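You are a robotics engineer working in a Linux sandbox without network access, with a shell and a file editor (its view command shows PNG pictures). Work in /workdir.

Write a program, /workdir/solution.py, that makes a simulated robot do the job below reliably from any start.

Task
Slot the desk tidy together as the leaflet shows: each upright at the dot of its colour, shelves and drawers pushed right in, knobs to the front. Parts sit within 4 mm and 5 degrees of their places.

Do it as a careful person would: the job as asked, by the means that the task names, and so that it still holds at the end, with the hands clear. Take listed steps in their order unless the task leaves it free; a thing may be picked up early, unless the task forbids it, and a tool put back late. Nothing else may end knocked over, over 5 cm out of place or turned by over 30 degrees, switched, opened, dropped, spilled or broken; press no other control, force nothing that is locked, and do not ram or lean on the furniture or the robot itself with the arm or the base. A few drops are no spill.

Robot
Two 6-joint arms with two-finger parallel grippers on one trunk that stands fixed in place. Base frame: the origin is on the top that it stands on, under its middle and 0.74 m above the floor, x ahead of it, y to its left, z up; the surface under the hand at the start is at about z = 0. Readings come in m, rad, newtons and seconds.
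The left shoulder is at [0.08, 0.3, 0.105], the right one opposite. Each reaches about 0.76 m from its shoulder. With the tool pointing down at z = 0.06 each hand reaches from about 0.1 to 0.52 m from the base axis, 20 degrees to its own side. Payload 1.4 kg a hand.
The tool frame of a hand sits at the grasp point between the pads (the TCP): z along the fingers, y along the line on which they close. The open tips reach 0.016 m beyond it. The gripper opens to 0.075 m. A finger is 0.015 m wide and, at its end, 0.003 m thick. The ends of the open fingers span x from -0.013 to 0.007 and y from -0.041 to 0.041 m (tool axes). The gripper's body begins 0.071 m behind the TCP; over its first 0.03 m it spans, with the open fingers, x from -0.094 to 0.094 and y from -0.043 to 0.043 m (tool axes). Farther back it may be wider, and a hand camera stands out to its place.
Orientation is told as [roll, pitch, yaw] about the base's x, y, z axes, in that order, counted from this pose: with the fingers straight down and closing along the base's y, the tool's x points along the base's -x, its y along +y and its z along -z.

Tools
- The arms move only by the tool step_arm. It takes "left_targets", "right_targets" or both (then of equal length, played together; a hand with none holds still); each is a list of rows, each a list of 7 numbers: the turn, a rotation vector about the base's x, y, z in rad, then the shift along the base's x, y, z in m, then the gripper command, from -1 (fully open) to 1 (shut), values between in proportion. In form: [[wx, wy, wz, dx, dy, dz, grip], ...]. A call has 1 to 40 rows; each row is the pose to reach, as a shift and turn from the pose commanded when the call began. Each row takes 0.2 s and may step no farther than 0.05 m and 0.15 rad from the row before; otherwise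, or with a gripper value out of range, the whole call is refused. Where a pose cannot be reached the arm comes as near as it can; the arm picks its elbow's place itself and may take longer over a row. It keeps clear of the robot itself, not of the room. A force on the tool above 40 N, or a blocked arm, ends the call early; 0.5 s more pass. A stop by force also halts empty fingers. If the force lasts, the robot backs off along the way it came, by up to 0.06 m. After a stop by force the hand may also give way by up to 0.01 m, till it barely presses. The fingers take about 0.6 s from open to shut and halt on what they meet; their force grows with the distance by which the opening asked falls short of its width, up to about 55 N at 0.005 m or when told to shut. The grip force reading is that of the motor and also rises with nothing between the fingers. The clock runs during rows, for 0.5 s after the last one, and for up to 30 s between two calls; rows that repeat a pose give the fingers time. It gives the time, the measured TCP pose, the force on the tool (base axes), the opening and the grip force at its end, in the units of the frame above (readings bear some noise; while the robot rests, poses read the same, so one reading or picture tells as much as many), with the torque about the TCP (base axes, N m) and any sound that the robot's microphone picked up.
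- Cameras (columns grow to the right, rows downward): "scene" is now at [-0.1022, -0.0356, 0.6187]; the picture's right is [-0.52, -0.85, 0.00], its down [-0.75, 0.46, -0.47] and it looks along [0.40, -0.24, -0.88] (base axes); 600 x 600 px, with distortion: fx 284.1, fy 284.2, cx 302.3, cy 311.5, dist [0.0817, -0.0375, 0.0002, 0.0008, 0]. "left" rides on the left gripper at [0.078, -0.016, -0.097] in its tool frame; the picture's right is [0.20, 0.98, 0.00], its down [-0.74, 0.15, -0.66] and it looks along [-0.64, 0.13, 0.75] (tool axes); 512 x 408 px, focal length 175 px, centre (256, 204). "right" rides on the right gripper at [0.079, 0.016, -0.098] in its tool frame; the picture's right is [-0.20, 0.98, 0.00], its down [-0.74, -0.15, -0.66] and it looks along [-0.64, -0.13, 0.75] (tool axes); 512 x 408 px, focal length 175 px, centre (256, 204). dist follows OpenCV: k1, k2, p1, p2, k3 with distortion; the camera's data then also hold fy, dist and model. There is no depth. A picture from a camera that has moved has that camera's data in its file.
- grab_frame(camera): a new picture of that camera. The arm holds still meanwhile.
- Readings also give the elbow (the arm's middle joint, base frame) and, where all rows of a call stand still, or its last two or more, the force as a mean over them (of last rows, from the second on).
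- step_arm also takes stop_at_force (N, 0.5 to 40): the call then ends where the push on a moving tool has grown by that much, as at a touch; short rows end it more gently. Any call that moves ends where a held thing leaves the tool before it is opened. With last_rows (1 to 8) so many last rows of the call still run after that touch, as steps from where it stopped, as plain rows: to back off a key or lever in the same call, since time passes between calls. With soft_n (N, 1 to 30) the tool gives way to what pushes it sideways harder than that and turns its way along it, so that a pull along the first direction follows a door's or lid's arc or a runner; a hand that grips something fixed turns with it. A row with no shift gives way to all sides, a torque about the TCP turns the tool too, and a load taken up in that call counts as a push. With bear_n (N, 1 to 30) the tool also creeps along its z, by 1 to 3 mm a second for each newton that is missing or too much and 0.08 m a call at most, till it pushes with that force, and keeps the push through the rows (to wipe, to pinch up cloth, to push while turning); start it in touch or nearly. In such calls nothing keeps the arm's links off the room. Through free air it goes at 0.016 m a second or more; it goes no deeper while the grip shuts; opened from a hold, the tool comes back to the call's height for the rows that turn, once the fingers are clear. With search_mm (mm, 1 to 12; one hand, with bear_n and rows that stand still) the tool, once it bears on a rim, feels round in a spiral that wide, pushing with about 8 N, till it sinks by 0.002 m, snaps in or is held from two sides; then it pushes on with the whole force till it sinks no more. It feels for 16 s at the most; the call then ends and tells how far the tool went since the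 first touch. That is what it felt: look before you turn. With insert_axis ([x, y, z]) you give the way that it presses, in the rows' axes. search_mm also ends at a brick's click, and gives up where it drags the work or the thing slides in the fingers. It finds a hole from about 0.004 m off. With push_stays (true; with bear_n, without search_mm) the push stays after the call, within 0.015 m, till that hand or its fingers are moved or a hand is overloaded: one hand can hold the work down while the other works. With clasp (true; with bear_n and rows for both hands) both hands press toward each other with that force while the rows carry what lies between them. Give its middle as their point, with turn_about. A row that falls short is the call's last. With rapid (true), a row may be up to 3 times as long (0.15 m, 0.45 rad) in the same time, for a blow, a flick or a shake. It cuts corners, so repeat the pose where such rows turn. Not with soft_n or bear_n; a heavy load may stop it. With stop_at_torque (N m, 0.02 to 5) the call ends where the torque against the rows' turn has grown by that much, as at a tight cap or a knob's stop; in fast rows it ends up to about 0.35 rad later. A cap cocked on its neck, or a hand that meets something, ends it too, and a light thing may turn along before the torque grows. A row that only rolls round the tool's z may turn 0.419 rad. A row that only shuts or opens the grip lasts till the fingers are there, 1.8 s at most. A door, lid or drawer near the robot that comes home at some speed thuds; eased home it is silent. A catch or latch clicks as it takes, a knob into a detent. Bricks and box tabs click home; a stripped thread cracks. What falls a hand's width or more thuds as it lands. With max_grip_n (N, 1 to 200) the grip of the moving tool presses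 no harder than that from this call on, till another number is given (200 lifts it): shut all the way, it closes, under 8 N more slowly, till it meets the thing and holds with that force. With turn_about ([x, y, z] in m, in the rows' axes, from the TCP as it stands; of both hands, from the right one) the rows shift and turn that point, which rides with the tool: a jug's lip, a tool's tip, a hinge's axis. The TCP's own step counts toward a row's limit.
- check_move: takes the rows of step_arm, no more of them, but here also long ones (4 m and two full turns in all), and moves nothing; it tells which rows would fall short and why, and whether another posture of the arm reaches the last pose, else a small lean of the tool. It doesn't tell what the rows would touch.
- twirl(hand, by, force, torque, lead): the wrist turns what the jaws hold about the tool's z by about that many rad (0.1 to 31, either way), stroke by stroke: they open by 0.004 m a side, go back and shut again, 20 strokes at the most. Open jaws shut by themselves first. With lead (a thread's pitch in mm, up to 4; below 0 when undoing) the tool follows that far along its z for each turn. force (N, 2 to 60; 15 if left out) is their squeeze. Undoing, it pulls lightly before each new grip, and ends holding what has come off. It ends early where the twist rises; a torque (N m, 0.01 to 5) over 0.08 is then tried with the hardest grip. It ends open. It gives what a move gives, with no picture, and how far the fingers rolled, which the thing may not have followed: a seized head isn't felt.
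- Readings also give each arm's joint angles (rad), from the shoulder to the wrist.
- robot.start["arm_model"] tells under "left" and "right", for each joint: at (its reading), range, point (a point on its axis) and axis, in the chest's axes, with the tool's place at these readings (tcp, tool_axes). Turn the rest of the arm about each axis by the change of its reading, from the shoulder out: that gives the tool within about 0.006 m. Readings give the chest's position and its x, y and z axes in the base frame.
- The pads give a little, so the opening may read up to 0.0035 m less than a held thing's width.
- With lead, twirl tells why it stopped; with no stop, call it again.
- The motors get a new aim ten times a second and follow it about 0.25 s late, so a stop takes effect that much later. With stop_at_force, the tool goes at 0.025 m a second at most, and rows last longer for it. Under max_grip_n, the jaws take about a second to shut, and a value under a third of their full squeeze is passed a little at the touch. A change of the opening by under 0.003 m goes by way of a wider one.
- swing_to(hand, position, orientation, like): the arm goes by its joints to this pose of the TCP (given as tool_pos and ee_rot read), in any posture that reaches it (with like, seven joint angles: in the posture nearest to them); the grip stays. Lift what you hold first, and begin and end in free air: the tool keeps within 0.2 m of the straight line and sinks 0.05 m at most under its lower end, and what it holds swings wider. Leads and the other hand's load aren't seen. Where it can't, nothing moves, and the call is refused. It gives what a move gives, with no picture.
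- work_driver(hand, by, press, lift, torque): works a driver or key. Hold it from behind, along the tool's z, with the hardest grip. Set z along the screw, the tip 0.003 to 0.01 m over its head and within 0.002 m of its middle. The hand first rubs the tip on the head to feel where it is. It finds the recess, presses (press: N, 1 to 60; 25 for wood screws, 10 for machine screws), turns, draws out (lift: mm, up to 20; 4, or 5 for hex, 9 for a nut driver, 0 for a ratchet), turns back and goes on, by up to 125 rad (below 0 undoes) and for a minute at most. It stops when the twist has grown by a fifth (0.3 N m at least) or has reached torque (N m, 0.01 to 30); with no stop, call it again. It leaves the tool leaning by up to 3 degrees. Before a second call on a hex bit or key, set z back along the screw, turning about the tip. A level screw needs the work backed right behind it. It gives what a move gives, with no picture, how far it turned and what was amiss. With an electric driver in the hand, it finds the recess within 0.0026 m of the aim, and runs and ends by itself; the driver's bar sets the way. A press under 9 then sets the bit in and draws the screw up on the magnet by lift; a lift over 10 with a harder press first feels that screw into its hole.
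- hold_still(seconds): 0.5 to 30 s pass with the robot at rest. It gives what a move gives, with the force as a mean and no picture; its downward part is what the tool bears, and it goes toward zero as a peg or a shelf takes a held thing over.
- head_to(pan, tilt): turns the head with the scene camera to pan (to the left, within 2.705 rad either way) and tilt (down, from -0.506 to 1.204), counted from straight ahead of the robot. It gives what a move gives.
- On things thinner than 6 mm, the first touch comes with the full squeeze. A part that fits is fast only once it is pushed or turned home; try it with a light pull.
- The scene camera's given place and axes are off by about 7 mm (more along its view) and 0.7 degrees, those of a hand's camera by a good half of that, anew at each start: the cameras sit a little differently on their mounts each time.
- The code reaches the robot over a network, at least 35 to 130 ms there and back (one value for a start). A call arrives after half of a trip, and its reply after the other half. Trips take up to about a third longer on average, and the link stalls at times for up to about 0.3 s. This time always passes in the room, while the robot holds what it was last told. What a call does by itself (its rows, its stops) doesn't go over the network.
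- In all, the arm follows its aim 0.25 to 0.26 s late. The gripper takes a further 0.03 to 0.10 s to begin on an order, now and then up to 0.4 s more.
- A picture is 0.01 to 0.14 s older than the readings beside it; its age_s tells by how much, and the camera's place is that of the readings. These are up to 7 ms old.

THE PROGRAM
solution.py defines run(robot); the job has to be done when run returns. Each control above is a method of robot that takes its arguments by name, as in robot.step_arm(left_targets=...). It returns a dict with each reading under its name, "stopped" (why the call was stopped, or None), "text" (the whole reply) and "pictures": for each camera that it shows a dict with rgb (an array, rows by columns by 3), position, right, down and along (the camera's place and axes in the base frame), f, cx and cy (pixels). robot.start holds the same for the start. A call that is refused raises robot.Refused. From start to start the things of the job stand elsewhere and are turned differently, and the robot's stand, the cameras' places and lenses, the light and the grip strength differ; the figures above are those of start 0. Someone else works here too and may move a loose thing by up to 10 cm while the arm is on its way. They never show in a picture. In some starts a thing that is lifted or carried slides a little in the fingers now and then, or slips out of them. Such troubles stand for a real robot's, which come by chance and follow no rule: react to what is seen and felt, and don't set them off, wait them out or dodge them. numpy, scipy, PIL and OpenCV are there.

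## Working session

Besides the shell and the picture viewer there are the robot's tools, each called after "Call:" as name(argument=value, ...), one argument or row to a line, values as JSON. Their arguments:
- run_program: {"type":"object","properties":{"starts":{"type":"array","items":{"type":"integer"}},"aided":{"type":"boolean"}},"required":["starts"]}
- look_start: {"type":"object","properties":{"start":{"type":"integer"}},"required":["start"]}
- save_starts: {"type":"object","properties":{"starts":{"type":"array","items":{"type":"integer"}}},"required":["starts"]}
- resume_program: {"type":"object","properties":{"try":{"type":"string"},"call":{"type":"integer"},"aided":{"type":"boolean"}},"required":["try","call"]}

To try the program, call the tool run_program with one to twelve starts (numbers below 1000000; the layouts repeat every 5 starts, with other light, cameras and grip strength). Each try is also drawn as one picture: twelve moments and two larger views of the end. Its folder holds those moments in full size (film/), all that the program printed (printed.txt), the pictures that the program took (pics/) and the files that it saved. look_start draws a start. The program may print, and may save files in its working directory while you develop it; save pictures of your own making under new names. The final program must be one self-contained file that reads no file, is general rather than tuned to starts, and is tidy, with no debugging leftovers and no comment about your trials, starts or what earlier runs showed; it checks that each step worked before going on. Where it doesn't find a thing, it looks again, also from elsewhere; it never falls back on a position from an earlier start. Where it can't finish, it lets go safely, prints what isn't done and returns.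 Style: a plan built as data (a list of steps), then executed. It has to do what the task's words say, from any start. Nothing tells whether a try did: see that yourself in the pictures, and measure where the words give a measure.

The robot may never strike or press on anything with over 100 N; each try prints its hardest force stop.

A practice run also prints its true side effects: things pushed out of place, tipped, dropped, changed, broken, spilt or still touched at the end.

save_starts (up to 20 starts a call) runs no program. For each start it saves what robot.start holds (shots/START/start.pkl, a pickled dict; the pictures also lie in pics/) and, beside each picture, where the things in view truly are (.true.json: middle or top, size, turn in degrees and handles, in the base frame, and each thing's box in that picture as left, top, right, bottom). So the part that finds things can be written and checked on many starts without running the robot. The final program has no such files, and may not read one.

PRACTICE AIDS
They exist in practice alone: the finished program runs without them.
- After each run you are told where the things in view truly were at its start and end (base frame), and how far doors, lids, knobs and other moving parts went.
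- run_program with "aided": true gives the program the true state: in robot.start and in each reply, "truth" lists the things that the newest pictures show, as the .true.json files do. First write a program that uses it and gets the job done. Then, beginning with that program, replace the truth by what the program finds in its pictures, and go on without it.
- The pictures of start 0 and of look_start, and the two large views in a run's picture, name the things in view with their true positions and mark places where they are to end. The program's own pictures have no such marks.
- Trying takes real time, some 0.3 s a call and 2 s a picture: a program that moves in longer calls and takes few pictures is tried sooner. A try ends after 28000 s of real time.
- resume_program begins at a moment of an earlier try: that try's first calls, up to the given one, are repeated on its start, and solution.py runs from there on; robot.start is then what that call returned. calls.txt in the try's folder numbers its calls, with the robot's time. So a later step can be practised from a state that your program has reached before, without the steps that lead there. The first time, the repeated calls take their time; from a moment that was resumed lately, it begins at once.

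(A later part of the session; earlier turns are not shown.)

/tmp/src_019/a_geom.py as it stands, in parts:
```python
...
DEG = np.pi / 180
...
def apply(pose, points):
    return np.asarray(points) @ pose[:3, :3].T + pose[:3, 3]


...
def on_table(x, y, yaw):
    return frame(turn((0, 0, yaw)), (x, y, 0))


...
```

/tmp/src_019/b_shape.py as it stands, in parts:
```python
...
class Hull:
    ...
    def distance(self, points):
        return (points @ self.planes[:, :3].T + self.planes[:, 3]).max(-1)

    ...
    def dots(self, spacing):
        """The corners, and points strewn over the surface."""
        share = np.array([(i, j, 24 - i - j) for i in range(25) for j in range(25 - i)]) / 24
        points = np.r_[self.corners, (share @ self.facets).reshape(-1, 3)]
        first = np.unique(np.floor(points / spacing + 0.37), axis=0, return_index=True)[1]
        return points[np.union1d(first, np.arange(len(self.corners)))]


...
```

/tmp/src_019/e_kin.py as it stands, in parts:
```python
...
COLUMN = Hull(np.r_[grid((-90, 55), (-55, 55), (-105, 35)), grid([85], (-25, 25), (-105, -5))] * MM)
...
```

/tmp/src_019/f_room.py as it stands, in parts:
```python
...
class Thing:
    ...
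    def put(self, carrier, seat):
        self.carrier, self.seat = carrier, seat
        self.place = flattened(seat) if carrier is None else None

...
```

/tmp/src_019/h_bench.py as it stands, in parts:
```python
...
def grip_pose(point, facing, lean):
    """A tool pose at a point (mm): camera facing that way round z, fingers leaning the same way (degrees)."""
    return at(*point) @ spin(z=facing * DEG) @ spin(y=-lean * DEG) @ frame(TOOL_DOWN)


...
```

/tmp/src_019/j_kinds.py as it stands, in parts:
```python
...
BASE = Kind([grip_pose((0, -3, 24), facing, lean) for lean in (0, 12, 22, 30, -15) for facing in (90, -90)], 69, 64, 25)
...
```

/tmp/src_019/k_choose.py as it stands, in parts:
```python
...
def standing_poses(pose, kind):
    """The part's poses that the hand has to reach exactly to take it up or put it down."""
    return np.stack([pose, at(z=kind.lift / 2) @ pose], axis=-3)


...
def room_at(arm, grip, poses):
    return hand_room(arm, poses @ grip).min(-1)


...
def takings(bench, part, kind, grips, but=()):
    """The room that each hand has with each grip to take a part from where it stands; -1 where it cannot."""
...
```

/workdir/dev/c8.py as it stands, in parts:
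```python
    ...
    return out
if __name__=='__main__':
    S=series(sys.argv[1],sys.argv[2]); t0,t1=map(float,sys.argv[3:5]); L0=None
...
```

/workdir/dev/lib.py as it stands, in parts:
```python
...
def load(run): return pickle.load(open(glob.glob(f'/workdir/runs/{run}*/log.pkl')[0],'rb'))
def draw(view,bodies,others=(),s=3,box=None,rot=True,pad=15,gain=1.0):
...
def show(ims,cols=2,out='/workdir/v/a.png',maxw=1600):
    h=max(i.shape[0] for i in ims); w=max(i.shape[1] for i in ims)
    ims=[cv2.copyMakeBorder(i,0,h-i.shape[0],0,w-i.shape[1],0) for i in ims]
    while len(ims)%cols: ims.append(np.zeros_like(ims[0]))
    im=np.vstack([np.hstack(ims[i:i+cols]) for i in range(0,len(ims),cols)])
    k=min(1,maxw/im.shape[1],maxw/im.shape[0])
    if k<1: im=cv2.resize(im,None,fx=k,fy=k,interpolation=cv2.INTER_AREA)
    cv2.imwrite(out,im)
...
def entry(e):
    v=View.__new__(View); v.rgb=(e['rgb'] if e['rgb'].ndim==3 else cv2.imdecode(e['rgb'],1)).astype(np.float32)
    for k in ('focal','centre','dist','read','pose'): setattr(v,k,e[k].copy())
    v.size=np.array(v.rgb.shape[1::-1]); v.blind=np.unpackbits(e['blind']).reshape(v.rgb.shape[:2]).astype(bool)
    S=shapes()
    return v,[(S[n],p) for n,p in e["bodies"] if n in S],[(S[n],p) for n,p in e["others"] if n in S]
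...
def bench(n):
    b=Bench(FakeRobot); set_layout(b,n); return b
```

View /workdir/runs/019_start23/film.png

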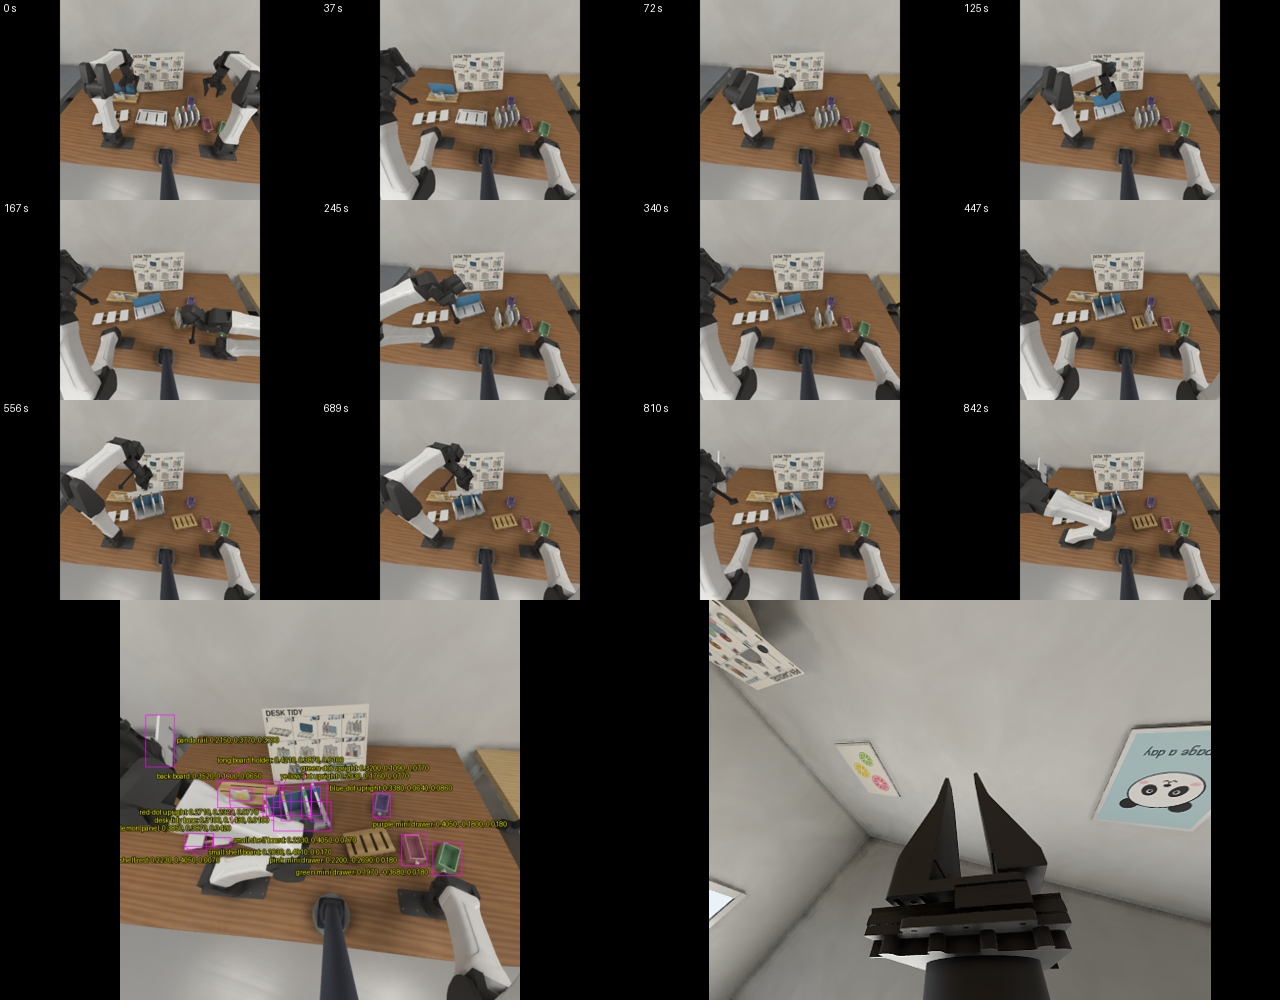

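```bash
cd /workdir; cat dev/lib.py; cat dev/v3.py | head -40; cat src/d_vision.py
```

```text
import glob,pickle,sys,time
for f in sorted(glob.glob('/workdir/src/[a-y]_*.py')): exec(compile(open(f).read(),f,'exec'))
np.set_printoptions(precision=3,suppress=True,linewidth=170)
def load(run): return pickle.load(open(glob.glob(f'/workdir/runs/{run}*/log.pkl')[0],'rb'))
def draw(view,bodies,others=(),s=3,box=None,rot=True,pad=15,gain=1.0):
    o=Outline(view,bodies,others,2)
    im=np.clip(view.rgb[...,::-1]*gain,0,255).astype(np.uint8)
    if box is None:
        box=[0,0,*view.size] if not o.count else [*np.maximum(o.pixels.min(0)-pad,0).astype(int),*np.minimum(o.pixels.max(0)+pad,view.size).astype(int)]
    c=cv2.resize(im[box[1]:box[3],box[0]:box[2]],None,fx=s,fy=s,interpolation=cv2.INTER_CUBIC)
    if o.count:
        m,_=o.support(np.zeros(o.count),0.8)
        for p,k in zip(o.pixels,m):
            q=((p-box[:2]+0.5)*s-0.5)*8
            cv2.circle(c,(int(q[0]),int(q[1])),8,(0,255,0) if k>0.4 else (0,0,255),-1,cv2.LINE_AA,3)
    return c[::-1,::-1].copy() if rot else c
def show(ims,cols=2,out='/workdir/v/a.png',maxw=1600):
    h=max(i.shape[0] for i in ims); w=max(i.shape[1] for i in ims)
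    ims=[cv2.copyMakeBorder(i,0,h-i.shape[0],0,w-i.shape[1],0) for i in ims]
    while len(ims)%cols: ims.append(np.zeros_like(ims[0]))
    im=np.vstack([np.hstack(ims[i:i+cols]) for i in range(0,len(ims),cols)])
    k=min(1,maxw/im.shape[1],maxw/im.shape[0])
    if k<1: im=cv2.resize(im,None,fx=k,fy=k,interpolation=cv2.INTER_AREA)
    cv2.imwrite(out,im)
def tw(T): t=pose_twist(T); return np.round(np.r_[t[:3]/MM,t[3:]/DEG],2)
exec(open('/workdir/dev/prelude.py').read())
class FakeRobot: start=pickle.load(open('/workdir/shots/3/start.pkl','rb'))
_b=None
def shapes():
    global _b
    if _b is None: _b={k:t.shape for k,t in Bench(FakeRobot).things.items()}
    return _b
def entry(e):
    v=View.__new__(View); v.rgb=(e['rgb'] if e['rgb'].ndim==3 else cv2.imdecode(e['rgb'],1)).astype(np.float32)
    for k in ('focal','centre','dist','read','pose'): setattr(v,k,e[k].copy())
    v.size=np.array(v.rgb.shape[1::-1]); v.blind=np.unpackbits(e['blind']).reshape(v.rgb.shape[:2]).astype(bool)
    S=shapes()
    return v,[(S[n],p) for n,p in e["bodies"] if n in S],[(S[n],p) for n,p in e["others"] if n in S]
import json
def picture(path):
    p=json.load(open(path[:-4]+'.json')); p['rgb']=cv2.imread(path)[...,::-1].copy(); return p
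def bench(n):
    b=Bench(FakeRobot); set_layout(b,n); return b
exec(open('/workdir/dev/lib.py').read())
ims=[]; S=shapes()
for a in sys.argv[1:]:
    run,t,k=a.split('@'); log=load('016_start'+run if len(run)<4 else run); t=float(t); st=PLAN[int(k)]
    e=min((e for e in log if e['tag']=='find' and e['bodies'][0][0]=='base' and not e['dist'].any()),key=lambda e:abs(e['t']-t)); v,B,O=entry(e)
    B=[(s,e['motion']@p) for s,p in B]; P=B[0][1]@st.home; i=int(np.argmin([apart(P,p) for s,p in B])); sh=B.pop(i)[0]
    c=v.pixels(apply(inverse(v.pose)@P,np.array(st.kind.push_at)*MM)); c=np.clip(c,50,v.size-50).astype(int); r=int(os.environ.get('R',50)) if 'os' in globals() else 50
    ims.append(draw(v,[(sh,P)],B+O,s=6,box=[*(c-r),*(c+r)],rot=True,gain=1.3))
show(ims,3 if len(ims)>4 else 2,maxw=1800)
# ---------------------------------------------------------------- pictures

TABLE = np.array([(0.05, -0.93), (0.56, 0.93)])
HEADINGS = np.arange(-174, 0, 12) * DEG


class View:
    """A picture with its lens, and the camera's pose as read and as believed."""

    def __init__(self, picture):
        self.rgb = cv2.GaussianBlur(picture["rgb"].astype(np.float32), (0, 0), 0.5)
        self.focal = np.array([picture["f"], picture.get("fy", picture["f"])])
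        self.centre = np.array([picture["cx"], picture["cy"]]) - 0.5
        self.dist = np.array(picture.get("dist", np.zeros(5)), float)
        axes = Rotation.from_matrix(np.c_[picture["right"], picture["down"], picture["along"]])
        self.read = frame(axes.as_matrix(), picture["position"])
        self.pose = self.read.copy()
        self.size = np.array(self.rgb.shape[1::-1])
        self.blind = np.zeros(self.rgb.shape[:2], bool)

    def pixels(self, points):
        """Where points given in the camera's frame fall in the picture."""
        flat = points[..., :2] / np.maximum(points[..., 2:], 1e-3)
        if self.dist.any():
            k1, k2, p1, p2, _ = self.dist
            x, y = flat[..., 0], flat[..., 1]
            r2 = np.minimum(x * x + y * y, 2.0)
            scale = 1 + k1 * r2 + k2 * r2 * r2
            flat = np.stack([x * scale + 2 * p1 * x * y + p2 * (r2 + 2 * x * x),
                             y * scale + 2 * p2 * x * y + p1 * (r2 + 2 * y * y)], axis=-1)
        return flat * self.focal + self.centre

    def rays(self, pixels):
        """Directions in the camera's frame, with a depth of one."""
        flat = (np.asarray(pixels, float) - self.centre) / self.focal
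        if self.dist.any():
            flat = cv2.undistortPoints(flat.reshape(-1, 1, 2), np.eye(3), self.dist).reshape(flat.shape)
        return np.concatenate([flat, np.ones(flat.shape[:-1] + (1,))], axis=-1)

    def shows(self, pixels, border=2):
        inside = np.all((pixels > border) & (pixels < self.size - 1 - border), axis=-1)
        column, row = np.moveaxis(np.clip(np.round(pixels), 0, self.size - 1).astype(int), -1, 0)
        return inside & ~self.blind[row, column]

    def colours(self, pixels):
        mesh = pixels.reshape(len(pixels), -1, 2).astype(np.float32)
        found = cv2.remap(self.rgb, mesh, None, cv2.INTER_CUBIC, borderMode=cv2.BORDER_REPLICATE)
        return found.reshape(pixels.shape[:-1] + (3,))

    def covered(self, lumps, rim):
        """The pixels that convex lumps (sets of points in the base frame) cover, widened by a rim."""
        mask = np.zeros(self.blind.shape, np.uint8)
        for lump in lumps:
            local = apply(inverse(self.pose), lump)
            if local[:, 2].max() > 0.01:
                pixels = np.clip(self.pixels(local[local[:, 2] > 0.01]), -3000, 3000)
                cv2.fillConvexPoly(mask, cv2.convexHull(pixels.round().astype(np.int32)), 1)
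        return cv2.dilate(mask, np.ones((2 * rim + 1,) * 2, np.uint8)) > 0

    @cached_property
    def likeness(self):
        """How much each pixel looks like each paint, with the light judged by the table's wood."""
        tint = np.log(self.rgb + 8)
        wood = (np.diff(tint, axis=2) < -0.15).all(2) & ~self.blind
        if wood.sum() > 2000:
            tint += np.log(np.add(PAINTS["table"], 8)) - np.median(tint[wood], axis=0)
        likeness = []
        for name, rgb in PAINTS.items():
            miss = tint - np.log(np.add(rgb, 8), dtype=np.float32)
            light = miss.mean(2)
            hue = np.sum((miss - light[..., None]) ** 2, axis=2) / (0.12 if name in SLOT_X else 0.08) ** 2
            likeness.append(np.exp(-0.5 * (hue + ((light - np.clip(light, -1.1, 0.4)) / 0.15) ** 2)))
        return np.stack(likeness, axis=-1)

    def likeness_at(self, points, hidden):
        """The likeness to each paint at points of the base frame; zero where these cannot be seen."""
        local = apply(inverse(self.pose), points)
        pixels = self.pixels(local)
        column, row = np.moveaxis(np.clip(np.round(pixels), 0, self.size - 1).astype(int), -1, 0)
        seen = (local[..., 2] > 0.03) & self.shows(pixels) & ~hidden[row, column]
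        return self.likeness[row, column] * seen[..., None]


def sketch(bodies, eye, size=36):
    """The points that an eye sees on some bodies, their paints, and points on the table all round them."""
    corners = np.concatenate([apply(pose, shape.hull.corners) for shape, pose in bodies])
    shadow = eye + (corners - eye) * eye[2] / np.maximum(eye[2] - corners[:, 2:], 0.2 * eye[2])
    ground = grid(*np.linspace(shadow.min(0) - 0.02, shadow.max(0) + 0.02, size).T[:2], [0.0])
    reach, _, paint, _ = cast(bodies, eye, ground - eye)
    hit = paint >= 0
    near = cv2.dilate(hit.reshape(size, size).astype(np.uint8), np.ones((5, 5))).ravel() > 0
    random = np.random.default_rng(0)
    on, off = (random.permutation(np.flatnonzero(chosen))[:count] for chosen, count in ((hit, 140), (near & ~hit, 90)))
    return eye + (ground - eye)[on] * reach[on, None], paint[on], ground[off]


def colour_votes(likeness, paints, around):
    """How much the likenesses speak for paints at points on a thing, or for bare table at points around it."""
    table = likeness[..., PAINT_INDEX["table"]]
    if around:
        return table - likeness[..., np.setdiff1d(paints, PAINT_INDEX["pine"])].max(-1, initial=0)
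    return np.take_along_axis(likeness, np.broadcast_to(paints, table.shape)[..., None], -1)[..., 0] - table


def likely_spots(view, bodies, hidden, area, count):
    """The spots in an area of the table (two corners) at which the colours of rigidly joined bodies show best."""
    cell, pad = 8 * MM, 42
    xs, ys = (np.arange(round(low / cell) - pad, round(high / cell) + pad) * cell for low, high in zip(*area))
    points, paints, _ = sketch(bodies, np.array([0, -0.25, 0.7]))
    ring = sketch(bodies, 5 * Z)[2]
    levels = np.round(points[:, 2] / 0.012).astype(int)
    planes = {level: view.likeness_at(grid(xs, ys, [0.012 * level]).reshape(len(xs), len(ys), 3), hidden)
              for level in {0, *levels}}
    layers = {key: colour_votes(planes[key[0]], key[1], False) / len(points) for key in set(zip(levels, paints))}
    bare = np.maximum(*(colour_votes(planes[level], paints, True) for level in (0, levels.max())))
    maps = [layers[key] for key in zip(levels, paints)] + [bare / len(ring)] * len(ring)
    score = np.zeros((len(HEADINGS), len(xs) - 2 * pad, len(ys) - 2 * pad), np.float32)
    for total, yaw in zip(score, HEADINGS):
        cells = np.clip(np.round(apply(spin(z=yaw), np.r_[points, ring])[:, :2] / cell).astype(int), -pad, pad) + pad
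        for layer, (i, j) in zip(maps, cells):
            total += layer[i:i + total.shape[0], j:j + total.shape[1]]
    score, spots = score.max(0), []
    for _ in range(count):
        i, j = np.unravel_index(score.argmax(), score.shape)
        spots.append((xs[i + pad], ys[j + pad]))
        score[max(i - 4, 0):i + 5, max(j - 4, 0):j + 5] = -np.inf
    return spots


def likely_places(view, bodies, hidden, area, count):
    """Poses on the table at which the bodies' silhouette best suits the picture, each with its score."""
    moves, places = grid(*[np.arange(-5, 6) * 5 * MM] * 2, [0.0]), []
    for (x, y), yaw in product(likely_spots(view, bodies, hidden, area, 4), HEADINGS):
        place = on_table(x, y, yaw)
        points, paints, ring = sketch([(shape, place @ pose) for shape, pose in bodies], view.pose[:3, 3])
        if len(points) > 20:
            own, bare = (colour_votes(view.likeness_at(dots + moves[:, None], hidden), paints, around).mean(1)
                         for dots, around in ((points, False), (ring, True)))
            score = np.minimum((own + bare) / 2, 1.5 * own)
            places.append((score.max(), shift(*moves[score.argmax()]) @ place))
    return sorted(places, key=lambda entry: -entry[0])[:count]


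def evolve(merit, seeds, rounds):
    """The best amounts by some merit, drawn ever closer round the best so far; rounds gives (setting, draws)."""
    random, spread = np.random.default_rng(0), 1.0
    for setting, draws in rounds:
        tries = seeds[random.integers(len(seeds), size=draws)]
        tries = np.r_[seeds, 0 * seeds[:1], tries + spread * random.normal(size=tries.shape)]
        seeds, spread = tries[np.argsort(-merit(tries, setting))[:12]], spread * 0.42
    return seeds[0]


def likely_bearing(view, groups, twists):
    """The amounts of some twists of the camera with which groups of bodies best suit the picture's colours."""
    points, paints, ring = map(np.concatenate, zip(*[sketch(group, view.pose[:3, 3]) for group in groups]))

    def merit(tries, _):
        own, bare = (colour_votes(view.likeness_at(np.array([apply(screw(-twists @ amounts), dots) for amounts in tries]),
                                                   view.blind), paints, around).sum(1)
                     for dots, around in ((points[::3], False), (ring[::3], True)))
        return own + bare - 0.5 * np.sum(tries ** 2, axis=1)

    paints = paints[::3]
    return evolve(merit, np.zeros((1, twists.shape[1])), [(None, 400)] * 4)


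def freedom(pivot, shifts_mm, turns_deg):
    """Twists (columns) for shifts along and turns about the axes of a pivot pose, each one spread large."""
    axes, origin = pivot[:3, :3].T, pivot[:3, 3]
    twists = np.r_[np.c_[axes, 0 * axes] * MM, np.c_[cross(origin, axes), axes] * DEG]
    spreads = np.r_[np.broadcast_to(shifts_mm, 3), np.broadcast_to(turns_deg, 3)].astype(float)
    return (twists * spreads[:, None])[spreads > 0].T


def screw(twist):
    """The motion that a twist leads to."""
    move, rotation = twist[:3], twist[3:]
    bent = cross(rotation, move)
    return frame(turn(rotation), move + bent / 2 + cross(rotation, bent) / 6)


def unscrew(motion):
    """The twist that leads to a small motion."""
    rotation = turn_vector(motion)
    return np.r_[motion[:3, 3] - cross(rotation, motion[:3, 3]) / 2, rotation]


class Outline:
    """The visible edge points of some bodies in a view, and the picture's edges found across each."""

    def __init__(self, view, bodies, others, reach):
        eye = inverse(view.pose)
        bodies = [(shape, eye @ pose) for shape, pose in bodies]
        scene = bodies + [(shape, eye @ pose) for shape, pose in others]
        points = np.concatenate([apply(pose, shape.points) for shape, pose in bodies])
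        tangents = np.concatenate([shape.tangents @ pose[:3, :3].T for shape, pose in bodies])
        pixels = view.pixels(points)
        along = view.pixels(points + tangents * Shape.SPACING) - pixels
        length = norm(along) + 1e-9
        thinned = np.diff(np.floor(np.cumsum(np.minimum(length / 2.5, 1))), prepend=0) > 0
        keep = np.flatnonzero(thinned & (points[:, 2] > 0.03) & view.shows(pixels))
        keep = keep[(1 - cast(scene, np.zeros(3), points[keep])[0]) * norm(points[keep]) < 0.4 * MM]
        self.view, self.count = view, len(keep)
        self.points, self.pixels = points[keep], pixels[keep]
        along = along[keep] / length[keep, None]
        self.normals = along[:, ::-1] * (1, -1)
        if self.count:
            self.find_edges(along, self.expected_contrast(scene, eye), reach)

    def expected_contrast(self, scene, eye):
        """The change of log colour across each edge; none where the background is unknown."""
        up, height = eye[:3, 2], self.view.pose[2, 3]
        rays = self.view.rays(np.r_[self.pixels + 0.6 * self.normals, self.pixels - 0.6 * self.normals])
        _, normal, paint, _ = cast(scene, np.zeros(3), rays)
        colour = PAINT_RGB[paint] * (0.58 + 0.42 * np.maximum(normal @ up, -0.3))[:, None]
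        ground = apply(self.view.pose, rays * (height / np.maximum(-rays @ up, 1e-6))[:, None])
        on_top = (paint < 0) & np.all((ground[:, :2] > TABLE[0]) & (ground[:, :2] < TABLE[1]), axis=1)
        colour[paint < 0] = np.nan
        colour[on_top] = PAINTS["table"]
        return np.nan_to_num(np.log(colour[:self.count] / colour[self.count:]))

    def find_edges(self, along, contrast, reach):
        steps = np.arange(-reach - 1, reach + 1.01, 0.5)
        lines = self.pixels[:, None] + steps[None, :, None] * self.normals[:, None]
        colour = np.maximum(sum(self.view.colours(lines + k * along[:, None]) for k in (-1, 0, 1)) / 3, 0)
        slope = norm(colour[:, 2:] - colour[:, :-2]) * self.view.shows(lines[:, 1:-1], 0)
        before, peak, after = slope[:, :-2], slope[:, 1:-1], slope[:, 2:]
        place = steps[2:-2] + 0.25 * (after - before) / np.maximum(2 * peak - before - after, 1e-6)
        size = peak * 170 / (colour[:, 2:-2].mean(2) + 35)
        strength = np.where((peak >= before) & (peak > after) & (peak > 3.5), 1 - 150 / (size ** 2 + 150), 0)
        change = np.log((colour[:, 4:] + 8) / (colour[:, :-4] + 8))
        light = contrast.mean(1, keepdims=True)
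        hue = norm(contrast - light)[:, None]
        same_hue = np.clip(np.einsum("nsc,nc->ns", change, contrast - light) / (0.2 * hue ** 2 + 1e-9), 0, 1)
        same_light = (change.sum(2) * light > 0) | (np.abs(light) < np.where(hue > 0.2, 0.6, 0.3))
        strength *= np.where(hue > 0.2, same_hue, 1) * same_light
        best = np.argsort(-strength, axis=1)[:, :2 + reach // 2]
        self.weight = np.clip(np.hypot(hue / 0.45, light / 0.7), 0.2, 1)[:, 0]
        self.strength = np.take_along_axis(strength, best, 1)
        self.offset = np.where(self.strength > 0, np.take_along_axis(place, best, 1), 1e3)

    def travel(self, motion):
        """How far each point goes across its edge, in pixels, if the bodies move so in the camera's frame."""
        return np.sum((self.view.pixels(apply(motion, self.points)) - self.pixels) * self.normals, axis=1)

    def slopes(self, twists):
        return np.stack([self.travel(screw(twist * 0.01)) * 100 for twist in twists.T], axis=1)

    def support(self, travel, width):
        """Each point's best edge: how well it fits, and how far off it lies."""
        miss = self.offset - travel[:, None]
        match = self.strength * np.exp(-0.5 * (miss / width) ** 2)
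        best = match.argmax(1)
        rows = np.arange(self.count)
        return match[rows, best], miss[rows, best]

    def search(self, twists, reach, start):
        """The amounts of the twists that lay the most points on edges."""
        slopes = self.slopes(twists).astype(np.float32)
        steps = np.arange(-reach - 1, reach + 1.01, 0.5)
        rows = (np.arange(self.count) * len(steps)).astype(np.int32)

        def merit(tries, width):
            match = self.strength[:, None] * np.exp(-0.5 * ((self.offset[:, None] - steps[:, None]) / width) ** 2)
            table = (match.max(2) * self.weight[:, None]).ravel()
            cells = np.clip(2 * (tries.astype(np.float32) @ slopes.T + reach + 1) + 0.5, 0, len(steps) - 1)
            score = table[cells.astype(np.int32) + rows].sum(1) / self.weight.sum()
            return score - 0.004 * np.sum((tries + start) ** 2, axis=1)

        return evolve(merit, -start[None], ((2.0, 2500), (1.6, 800), (1.2, 600), (0.9, 500), (0.8, 400)))


class HeldOutline(Outline):
    """The outline of a part in the fingers: its shading is unknown, and its few cross edges tell the most."""

    def expected_contrast(self, scene, eye):
        return np.zeros((self.count, 3))

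    def find_edges(self, along, contrast, reach):
        super().find_edges(along, contrast, reach)
        rarity = np.sum((self.normals @ self.normals.T) ** 8, axis=1) ** -0.75
        self.weight = 0.6 * rarity / rarity.mean()


class ShadedOutline(Outline):
    """The outline of a part in the tidy, where shadows may turn light and dark round."""

    def expected_contrast(self, scene, eye):
        contrast = super().expected_contrast(scene, eye)
        return contrast - 0.5 * contrast.mean(1, keepdims=True)


class Fit:
    """Lays the edges of rigidly joined bodies on those of a picture.

    twists (base frame) tell how the bodies may lie off their given poses. motion is the correction,
    quality the share of the visible outline that was found, and count the number of points on it.
    """

    def __init__(self, view, bodies, twists, others=(), reach=10, traced=Outline):
        eye = inverse(view.pose)
        rotation = eye[:3, :3]
        turns = rotation @ twists[3:]
        local = np.r_[rotation @ twists[:3] + cross(eye[:3, 3], turns.T).T, turns]
        self.amounts = np.zeros(twists.shape[1])
        self.motion, self.quality, self.count = np.eye(4), 0.0, 0
        self.doubt = twists @ twists.T
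        for span in ([reach] if reach > 3 else []) + [3, 2]:
            outline = traced(view, [(shape, self.motion @ pose) for shape, pose in bodies], others, span)
            if outline.count < 12:
                self.quality = 0.0
                return
            step = outline.search(local, span, self.amounts) if span > 3 else 0 * self.amounts
            slopes = outline.slopes(local)
            for width in (1.0, 0.8, 0.6, 0.5) if span > 2 else (0.5, 0.45, 0.4):
                match, miss = outline.support(outline.travel(screw(local @ step)), width)
                weighted = slopes.T * match * outline.weight / 0.6 ** 2
                firmness = weighted @ slopes + np.eye(len(step))
                step = step + np.linalg.solve(firmness, weighted @ np.clip(miss, -3, 3) - self.amounts - step)
            self.amounts = self.amounts + step
            self.motion = screw(twists @ step) @ self.motion
        match, _ = outline.support(outline.travel(screw(local @ step)), 0.8)
        self.outline, self.match, self.count = outline, match, outline.count
        self.quality = np.average(match, weights=outline.weight)
        self.doubt = twists @ np.linalg.solve(firmness, twists.T)
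```

```bash
cd /workdir; cat > dev/v4.py <<'EOF'
"""v4.py RUN_start@time[@tag] ... : overlays of logged fits"""
exec(open('/workdir/dev/lib.py').read())
import os
ims=[]; logs={}
for a in sys.argv[1:]:
    run,t,*tag=a.split('@'); log=logs.setdefault(run,None) or load(run); logs[run]=log; t=float(t)
    e=min((e for e in log if e['tag']==(tag[0] if tag else 'find') and not e['dist'].any()),key=lambda e:abs(e['t']-t)); v,B,O=entry(e)
    m=np.eye(4) if e['motion'] is None else e['motion']
    ims.append(draw(v,[(s,m@p) for s,p in B],O,s=float(os.environ.get('S',2.2)).__round__(),gain=float(os.environ.get('G',1.2))))
show(ims,2,maxw=1500)
EOF
S=3 python3 dev/v4.py 019_start23@517.9 019_start23@559.1 019_start23@585.9 019_start50@320.3
```

```text
(no output)
```

View /workdir/v/a.png

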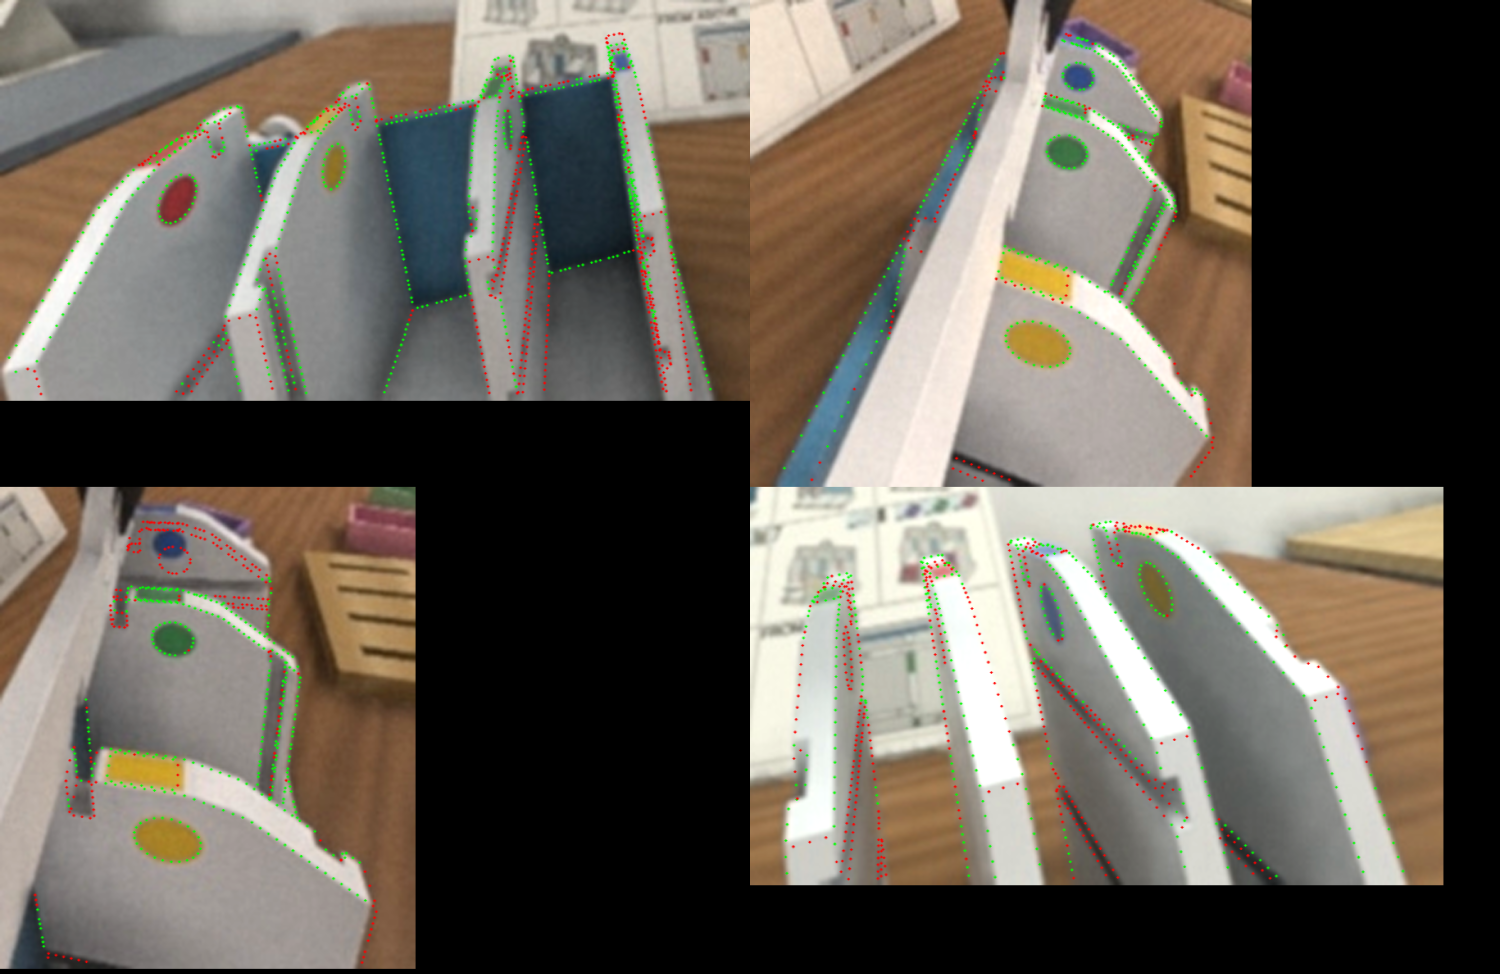

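```bash
cd /workdir; for r in 019_start17 019_start18 019_start19 019_start22 019_start24 018_start11 018_start12 018_start13; do echo "== $r"; sed -n '/STEP 7 /,/STEP 8/p' runs/$r/debug.txt | awk '/hold slot/{print $(NF-3),$(NF-2)} /held panda/{h=$0} /find (left|right) base/{f=$0} /  > (hover|check)/{print "   "f; print "   "h} /  > (hover|touch|lower|slide|check)/{print}' | sed 's/\[ */[/g; s/ *\]/]/g; s/  */ /g; s/ seen $//; s/^ *[0-9.]* //' | cut -c1-100; done
```

```text
== 019_start17
left 6
find left base 0.75 538 [-0.13 0.43 2.08 0.23 -0.13 0.]
held panda rail 0.87 148 [1.59 0.23 -1.32 -0.37 -0.79 0.]
> hover [-3.78 -0.09 -20.44 -0.06 8.16 -0.02] F [1.5 1.5 0.3]
> touch [-3.99 2.06 0.65 -0.25 7.98 -0.24] F [2.9 2.1 -1.5]
> slide [4.48 1.24 5.97 0.29 7.65 0.19] F [-4.1 -2.9 2.9]
find left base 0.68 570 [-2.45 -0.33 1.35 -0.25 -0.08 -0.12]
held panda rail 0.9 107 [-0.41 -0.04 -0.52 0.01 0.09 0.28]
> check [0.6 2.82 15.24 -0.2 0.23 -0.09] F [-0.6 -0.6 0.7]
== 019_start18
left 6
find left base 0.69 479 [0.94 0.38 2.08 0.28 -0.22 -0.08]
held panda rail 0.61 157 [0.12 0.28 -0.8 -0.12 -0.63 -0.57]
> hover [-2.58 0.45 -20.01 -0.02 7.83 -0.13] F [-1.4 -1.5 2.3]
> touch [-2.82 1.55 -0.29 -0.13 7.82 -0.14] F [2.3 1.1 -1.9]
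> slide [4.32 1.58 6.47 0.48 7.72 0.33] F [-2.8 -1.3 2.2]
find left base 0.62 536 [-1.92 -0.58 0.63 -0.36 -0.45 -0.15]
held panda rail 0.66 119 [-1.25 0.13 -0.59 0.13 0.51 -0.28]
> check [1.3 0.2 15.57 1.1 -0.45 0.42] F [-0.7 -0.3 -0.1]
== 019_start19
left 6
find left base 0.71 499 [-0.3 0.58 2.54 -0.01 -0.21 0.08]
held panda rail 0.75 165 [0.97 -0.12 0.65 0.15 -0.26 -0.15]
> hover [-1.83 -0.36 -21.41 -0.03 8.06 0.26] F [-3. -2.6 4.]
> touch [-2.46 1.82 1.92 -0.13 8.04 0.08] F [2.1 2. -1.9]
> slide [3.42 1.18 8. 0.43 8.02 0.34] F [-4.4 -1.5 1.9]
find left base 0.64 601 [-2.32 -2.3 0.64 -0.53 -0.11 -0.38]
held panda rail 0.75 114 [0.85 -0.08 0.63 0.1 -0.07 -0.1]
> check [1.08 1.04 13.8 -0.31 -0.21 0.27] F [-0.4 -0.9 -0.2]
== 019_start22
left 6
find left base 0.69 475 [0.27 0.65 2.19 0.31 -0.14 -0.05]
held panda rail 0.73 178 [2.6 0.46 -1.32 -0.48 -1. -0.19]
> hover [-3.32 0.8 -19.94 0.08 7.84 -0.1] F [2.2 0.9 -2.3]
> touch [-2.49 1.03 1.04 -0.04 7.82 0.] F [2.8 1.2 -1.4]
> slide [5. 0.18 7.22 0.53 7.7 0.44] F [-4.1 -1.3 1.7]
find left base 0.64 566 [-2.65 -0.01 0.76 0.02 -0.09 -0.05]
held panda rail 0.84 111 [-0.13 -0.09 -0.26 0.13 -0.11 0.14]
> check [0.75 1.59 14.48 -0.12 0.04 -0.08] F [-0.3 -0.6 0.3]
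== 019_start24
left 6
find left base 0.76 505 [-0.62 0.85 2.28 0.16 -0.1 0.09]
held panda rail 0.83 161 [0.28 0.24 -1.58 -0.11 -0.31 -0.33]
> hover [-3.04 0.64 -19.43 -0.01 7.92 -0.12] F [-2.7 -1.8 3.2]
> touch [-3.42 0.45 0.56 0.09 8.03 -0.17] F [1.9 1.7 -1.8]
> slide [6.95 1.57 4.33 0.09 7.79 0.25] F [-3.1 -1.3 1.4]
find left base 0.69 543 [2.38 -0.53 1.74 -0.04 -0.43 -0.19]
held panda rail 0.83 158 [-0.51 0.07 -1.14 0.04 0.06 -0.28]
> hover [-3.23 -0.76 -19.84 -0.01 8.18 0.01] F [1.4 2.3 3.6]
> touch [-3.64 0.29 1.77 -0.08 8.09 0.17] F [-2.2 -2.7 -1.4]
> slide [1.8 -0.29 3.14 0.08 7.51 0.65] F [-2.9 -1.7 -0.9]
find left base 0.66 531 [-3.37 0.39 2.14 -0.23 0.36 -0.03]
held panda rail 0.86 106 [-0.44 0.14 -1.25 0.02 0.26 -0.24]
> check [-0.56 -2.67 14.47 -0.03 0.62 0.13] F [-1.1 -1.2 -0.2]
== 018_start11
left 4
find left base 0.63 657 [0.92 -0.78 0.13 -0.05 -0.14 -0.24]
held panda rail 0.63 147 [0.52 -0.23 -0.07 0.06 -0.28 0.36]
> hover [-1.3 2.26 -20.75 -0.51 7.79 -0.02] F [1. 2.8 -1.8]
> touch [-3.36 0.4 -0.41 -0.12 8. -0.09] F [1.3 2.1 -1.]
> slide [1.12 -0.81 0.96 0.01 7.97 0.51] F [-2.2 0.2 -4.6]
find left base 0.53 646 [-3.55 0.47 0.26 0.11 0.16 0.02]
held panda rail 0.77 114 [0.44 -0.25 0.1 0.14 0.44 0.57]
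> check [0.19 0.43 12.29 -0.65 0.19 -0.02] F [-1.5 -2.9 -2.8]
== 018_start12
left 6
find left base 0.71 536 [0.95 -1.49 1.66 -0.05 -0.09 -0.24]
held panda rail 0.77 150 [-0.75 0.02 0.22 0.23 0.03 -0.02]
> hover [-2.52 0.57 -20.26 -0.03 7.73 -0.04] F [-2.7 -2.8 3.3]
> touch [-1.83 0.17 2.06 0.2 8.07 0.09] F [3.7 2.7 -2.5]
> slide [4.53 -1.11 7.18 0.57 8.08 0.66] F [-2.7 -1.3 1.4]
find left base 0.66 582 [-2.8 -1.92 0.52 -0.5 0.18 -0.21]
held panda rail 0.79 111 [0.26 0.11 0.16 0.17 -0.13 0.04]
> check [1.01 1.41 14.21 -0.16 -0.06 0.25] F [-0.6 -2. -1.2]
== 018_start13
left 6
find left base 0.75 478 [1.46 -0.63 1.77 0.04 -0.15 -0.11]
held panda rail 0.81 156 [2.87 0.36 -0.69 -0.53 -1.69 -0.59]
> hover [-2.73 -0.1 -19.96 0.11 8.04 0.13] F [0.4 -0.2 -1.5]
> touch [-2.67 5.75 -12.47 -2.49 7.02 -0.4] F [1.2 0.2 -4.4]
> slide [5.33 6.62 -2.16 -1.31 7.21 -0.15] F [-2.5 -0.4 -0.7]
find left base 0.61 569 [0.37 -2.09 0.08 -0.39 0.05 -0.19]
held panda rail 0.86 116 [-0.06 0.04 -0.04 -0.01 -0.25 -0.13]
> check [1.04 2.56 15.37 0.98 -1.13 0.13] F [-2.3 -2.7 0.7]
```

```bash
cd /workdir; grep -H "PLACED" runs/01[4-9]*/debug.txt | awk -F: '{split($2,a," "); if (a[1]>60) print}' | python3 -c "
import sys,re,numpy as np
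for l in sys.stdin:
    m=re.findall(r'\[([^\]]*)\]',l)
    if len(m)==2:
        a,b=[np.array(x.split(),float) for x in m]; d=np.hypot(*(a-b)[:2])
        if d>12: print(l.split('/')[1],l.split(':')[1].split('[')[0],b[[0,1,5]].round(),a[[0,1,5]].round(),round(d))
" | head -40; grep -E "hold|rehearsal|stopover" runs/019_start16/debug.txt | grep -E "shelf|rehearsal" | awk '{$1="";print}' | sort | uniq -c | sort -rn | head -12 | cut -c1-140
```

```text
015_start0  141.4 PLACED pink drawer  [ 181. -601. -117.] [ 197. -754. -120.] 154
015_start0  141.4 PLACED mint drawer  [ 184. -604. -116.] [ 198. -753. -119.] 150
016_start0   94.4 PLACED purple drawer  [ 182. -599. -116.] [ 198. -753. -120.] 155
016_start3 1043.3 PLACED mint drawer  [ 200. -369. -119.] [ 224. -267.  -88.] 105
016_start3 1200.0 PLACED pink drawer  [ 224. -268.  -88.] [ 193. -374. -118.] 111
018_start11  178.6 PLACED short holder  [ 327. -133.  -66.] [ 330. -112.  -71.] 22
018_start11  216.8 PLACED short holder  [ 301. -130.  -68.] [ 325. -133.  -66.] 25
018_start11  228.1 PLACED base  [324. 139. -45.] [298. 138. -48.] 26
018_start11  295.2 PLACED base  [292. 128. -44.] [322. 133. -43.] 30
018_start11  303.6 PLACED short holder  [ 326. -133.  -66.] [ 290. -136.  -67.] 36
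018_start11  326.1 PLACED base  [323. 133. -43.] [291. 131. -44.] 32
018_start11  404.4 PLACED base  [291. 131. -44.] [322. 133. -43.] 31
018_start11  404.4 PLACED short holder  [ 293. -131.  -67.] [ 325. -133.  -66.] 32
018_start11  415.1 PLACED short holder  [ 326. -133.  -66.] [ 291. -134.  -66.] 35
018_start11  443.5 PLACED short holder  [ 293. -132.  -66.] [ 325. -133.  -65.] 31
018_start11  452.1 PLACED base  [322. 134. -43.] [288. 134. -43.] 34
018_start11  573.0 PLACED base  [291. 132. -44.] [321. 132. -43.] 30
018_start11  585.3 PLACED short holder  [ 326. -134.  -65.] [ 291. -132.  -66.] 35
018_start11  607.0 PLACED base  [322. 133. -43.] [288. 135. -43.] 33
018_start11  660.1 PLACED base  [290. 134. -43.] [321. 132. -43.] 31
018_start11  660.1 PLACED short holder  [ 291. -131.  -66.] [ 325. -133.  -66.] 34
018_start11  738.9 PLACED base  [322. 134. -43.] [290. 135. -44.] 32
018_start11  749.6 PLACED base  [291. 132. -43.] [321. 133. -43.] 30
018_start14 1667.7 PLACED purple drawer  [ 484. -173.  -73.] [ 510. -119.  -72.] 60
018_start14 1700.2 PLACED base  [323.  93. -75.] [ 234.  145. -111.] 103
019_start18 1198.7 PLACED pink drawer  [ 232. -272.  -87.] [ 289. -307.  -88.] 68
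019_start25   94.2 PLACED base  [ 258. -308.  -95.] [ 185. -320.  -94.] 74
019_start50  163.6 PLACED base  [250. 133. -68.] [309. 182. -71.] 77
019_start50  172.3 PLACED base  [297. 200. -70.] [310. 195. -70.] 14
     54  hold push in the left shelf shelf 1 left 1 42 0.03
     12  hold push in the left shelf shelf 1 right 0 58 0.25
      6  stopover shelf 1 left 0.05 [ 271.42 -100.44 20. 0. 0. -65.08]
      6  rehearsal fails push in the lower right shelf [340. 95. 0. 0. 0. -75.]
      6  rehearsal fails push in the lower right shelf [340. 140. 0. 0. 0. -75.]
      6  rehearsal fails push in the lower right shelf [325. 140. 0. 0. 0. -52.5]
      6  rehearsal fails push in the lower right shelf [325. 140. 0. 0. 0. -22.5]
      6  rehearsal fails push in the lower right shelf [325. 125. 0. 0. 0. -67.5]
      6  rehearsal fails push in the lower right shelf [310. 80. 0. 0. 0. -75.]
      6  rehearsal fails push in the lower right shelf [310. 155. 0. 0. 0. -60.]
      6  rehearsal fails push in the lower right shelf [310. 110. 0. 0. 0. -75.]
      6  rehearsal fails push in the lower right shelf [295. 140. 0. 0. 0. -67.5]
```

```bash
cd /workdir; cat > dev/k4.py <<'EOF'
"""coverage of takings for a thing alone on the table"""
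exec(open('/workdir/dev/lib.py').read())
g=globals(); g['debug']=lambda *a:None
b=bench(0)
for k,t in b.things.items():
    if t.carrier is None: t.put(None,on_table(3,3,0))
b.zones=[]
def cover(name,kind,grips,xs,ys,yaws):
    part=b.things[name]
    for x in xs[::-1]:
        row=''
        for yaw in yaws:
            for y in ys[::-1]:
                P=on_table(x,y,yaw*DEG); part.put(None,P)
                pts=apply(P,part.shape.hull.dots(0.02))
                if min(COLUMN.distance(pts-a.link.foot).min() for a in b.arms)<0.005: row+='#'; continue
                r=takings(b,part,kind,grips).max()
                row+='.' if r<-0.04 else '-' if r<0 else str(min(int(r*50),9))
            row+='  '
        print('%.2f'%x,row)
    part.put(None,on_table(3,3,0))
if __name__=='__main__':
    xs=np.arange(.15,.27,.015); ys=np.arange(-.42,-.19,.02)
    cover('base',BASE,BASE.grips,xs,ys,(-125,-110,-95,-80,-65))
    G=[grip_pose((0,y,24),f,l) for y in (-3,16) for l in (0,12,22,30,-15,-30,-45) for f in (90,-90)]
    print(); cover('base',BASE,G,xs,ys,(-125,-110,-95,-80,-65))
    G+=[grip_pose((x,y,24),f,l) for x in (-66.5,66.5) for y in (-3,16) for l in (0,12,22,30,-15,-30,-45) for f in (90,-90)]
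    print(); cover('base',BASE,G,xs,ys,(-125,-110,-95,-80,-65))
EOF
time python3 dev/k4.py; grep -n "self collision\|itself\|reach" runs/018_start20/debug.txt | cut -c1-260 | head -8
```

```text
0.27 999999999999  999999999999  999999999999  999999999999  999999999999  
0.25 9###99999999  999999999999  999999999999  999888888999  998888889999  
0.24 #####9999999  ###988888889  999777777799  997666666899  9766666####9  
0.22 ######777779  #####5555569  997444444479  974444444###  854444######  
0.21 #######55557  #######33347  #####2222257  85211#######  6311########  
0.19 #########225  #########125  ############  6###########  41.#########  
0.18 ##########02  ###########2  ############  ############  4###########  
0.16 ###########0  ############  ############  ############  ############  
0.15 ############  ############  ############  ############  ############  

0.27 999999999999  999999999999  999999999999  999999999999  999999999999  
0.25 9###99999999  999999999999  999999999999  999999999999  999999999999  
0.24 #####9999999  ###999999999  999999999999  999999999999  9999999####9  
0.22 ######999999  #####9999999  999999999999  999999999###  999999######  
0.21 #######99999  #######99999  #####9999999  99999#######  9999########  
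0.19 #########999  #########999  ############  9###########  998#########  
0.18 ##########99  ###########9  ############  ############  9###########  
0.16 ###########9  ############  ############  ############  ############  
0.15 ############  ############  ############  ############  ############  

0.27 999999999999  999999999999  999999999999  999999999999  999999999999  
0.25 9###99999999  999999999999  999999999999  999999999999  999999999999  
0.24 #####9999999  ###999999999  999999999999  999999999999  9999999####9  
0.22 ######999999  #####9999999  999999999999  999999999###  999999######  
0.21 #######99999  #######99999  #####9999999  99999#######  9999########  
0.19 #########999  #########999  ############  9###########  999#########  
0.18 ##########99  ###########9  ############  ############  9###########  
0.16 ###########9  ############  ############  ############  ############  
0.15 ############  ############  ############  ############  ############  
146:  81.0 STEP 1 set the base down within reach 
175:  91.3 NOTE None ["right hand out of reach, approached as far as the arm can: row 3 (row 3: the arm would meet the robot's body; short by 0.007 m and 0.0 rad)", "right joints allow a turn about the tool's z of: [2.094, 0.0]"]
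179:  92.3 NOTE None ["right hand out of reach, approached as far as the arm can: row 1 (row 1: the arm would meet the robot's body; short by 0.011 m and 0.0 rad)", "right joints allow a turn about the tool's z of: [2.094, 0.0]"]
181:  93.1 NOTE None ["right hand out of reach, approached as far as the arm can: row 1 (row 1: the arm would meet the robot's body; short by 0.011 m and 0.017 rad)", "right joints allow a turn about the tool's z of: [2.094, 0.0]"]
183:  93.9 NOTE None ["right hand out of reach, approached as far as the arm can: row 1 (row 1: the arm would meet the robot's body; short by 0.01 m and 0.017 rad)", "right joints allow a turn about the tool's z of: [2.094, 0.0]"]
185:  94.7 NOTE None ["right hand out of reach, approached as far as the arm can: row 1 (row 1: the arm would meet the robot's body; short by 0.009 m and 0.017 rad)", "right joints allow a turn about the tool's z of: [2.094, 0.0]"]
187:  95.5 NOTE None ["right hand out of reach, approached as far as the arm can: row 1 (row 1: the arm would meet the robot's body; short by 0.01 m and 0.017 rad)", "right joints allow a turn about the tool's z of: [2.094, 0.0]"]
255: 125.1 NOTE None ["right hand out of reach, approached as far as the arm can: row 3 (row 3: the arm would meet the robot's body; short by 0.01 m and 0.017 rad)", "right joints allow a turn about the tool's z of: [2.094, 0.0]"]
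real	0m26.300s
user	0m26.299s
sys	0m0.048s
```

```bash
cd /workdir; cat > /tmp/k5.py <<'EOF'
exec(open('/workdir/dev/k4.py').read().replace("if __name__","if 0 and __name__").replace("<0.005","<-1"))
xs=np.arange(.15,.22,.012); ys=np.arange(-.40,-.21,.02)
Y5=(-110,-95,-80)
for ys_,ls,xo in (((-3,),(0,12,22,30,-15,-30,-45),(0,)),((-3,16),(0,12,22,30,-15,-30,-45),(0,)),((-3,16),(0,12,22,30,-15,-30,-45),(0,-66.5,66.5))):
    G=[grip_pose((x,y,24),f,l) for x in xo for y in ys_ for l in ls for f in (90,-90)]
    print(); cover('base',BASE,G,xs,ys,Y5)
part=b.things['base']; part.put(None,on_table(.185,-.32,-93.6*DEG))
for y in (-3,16):
    G=[grip_pose((0,y,24),90,l) for l in (0,-15,-22,-30,-38,-45)]
    print(y,takings(b,part,BASE,G)[1], [room_at(b.arms[1],g_,standing_poses(part.pose,BASE)).round(2) for g_ in G])
EOF
python3 /tmp/k5.py
```

```text
0.21 9766666799  9766666789  9766666779  
0.20 9644444578  9644444568  8544444678  
0.19 9431111456  9411111466  7411111478  
0.17 944.---255  92-----257  52-----258  
0.16 966....036  3.....-036  30-.....36  
0.15 97......14  2.......24  1.......24  

0.21 9999999999  9999999999  9999999999  
0.20 9777777999  9877777899  9977777889  
0.19 9655555789  9655555779  9755555678  
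0.17 9442223568  9522222557  8522222478  
0.16 9660001456  9300000366  6310000368  
0.15 975.---256  81-----247  52-----147  

0.21 9999999999  9999999999  9999999999  
0.20 9999999999  9999989999  9999999999  
0.19 9999999999  9999879999  9999889999  
0.17 9999777899  9999667999  9997679999  
0.16 9999646799  9999567899  9985589999  
0.15 9999545799  9999357899  9974369999  
-3 [-1.   -1.    0.02  0.03  0.03  0.03] [-0.16, -0.04, 0.02, 0.03, 0.03, 0.03]
16 [-1.    0.03  0.08  0.1   0.1   0.1 ] [-0.1, 0.03, 0.08, 0.1, 0.1, 0.1]
```

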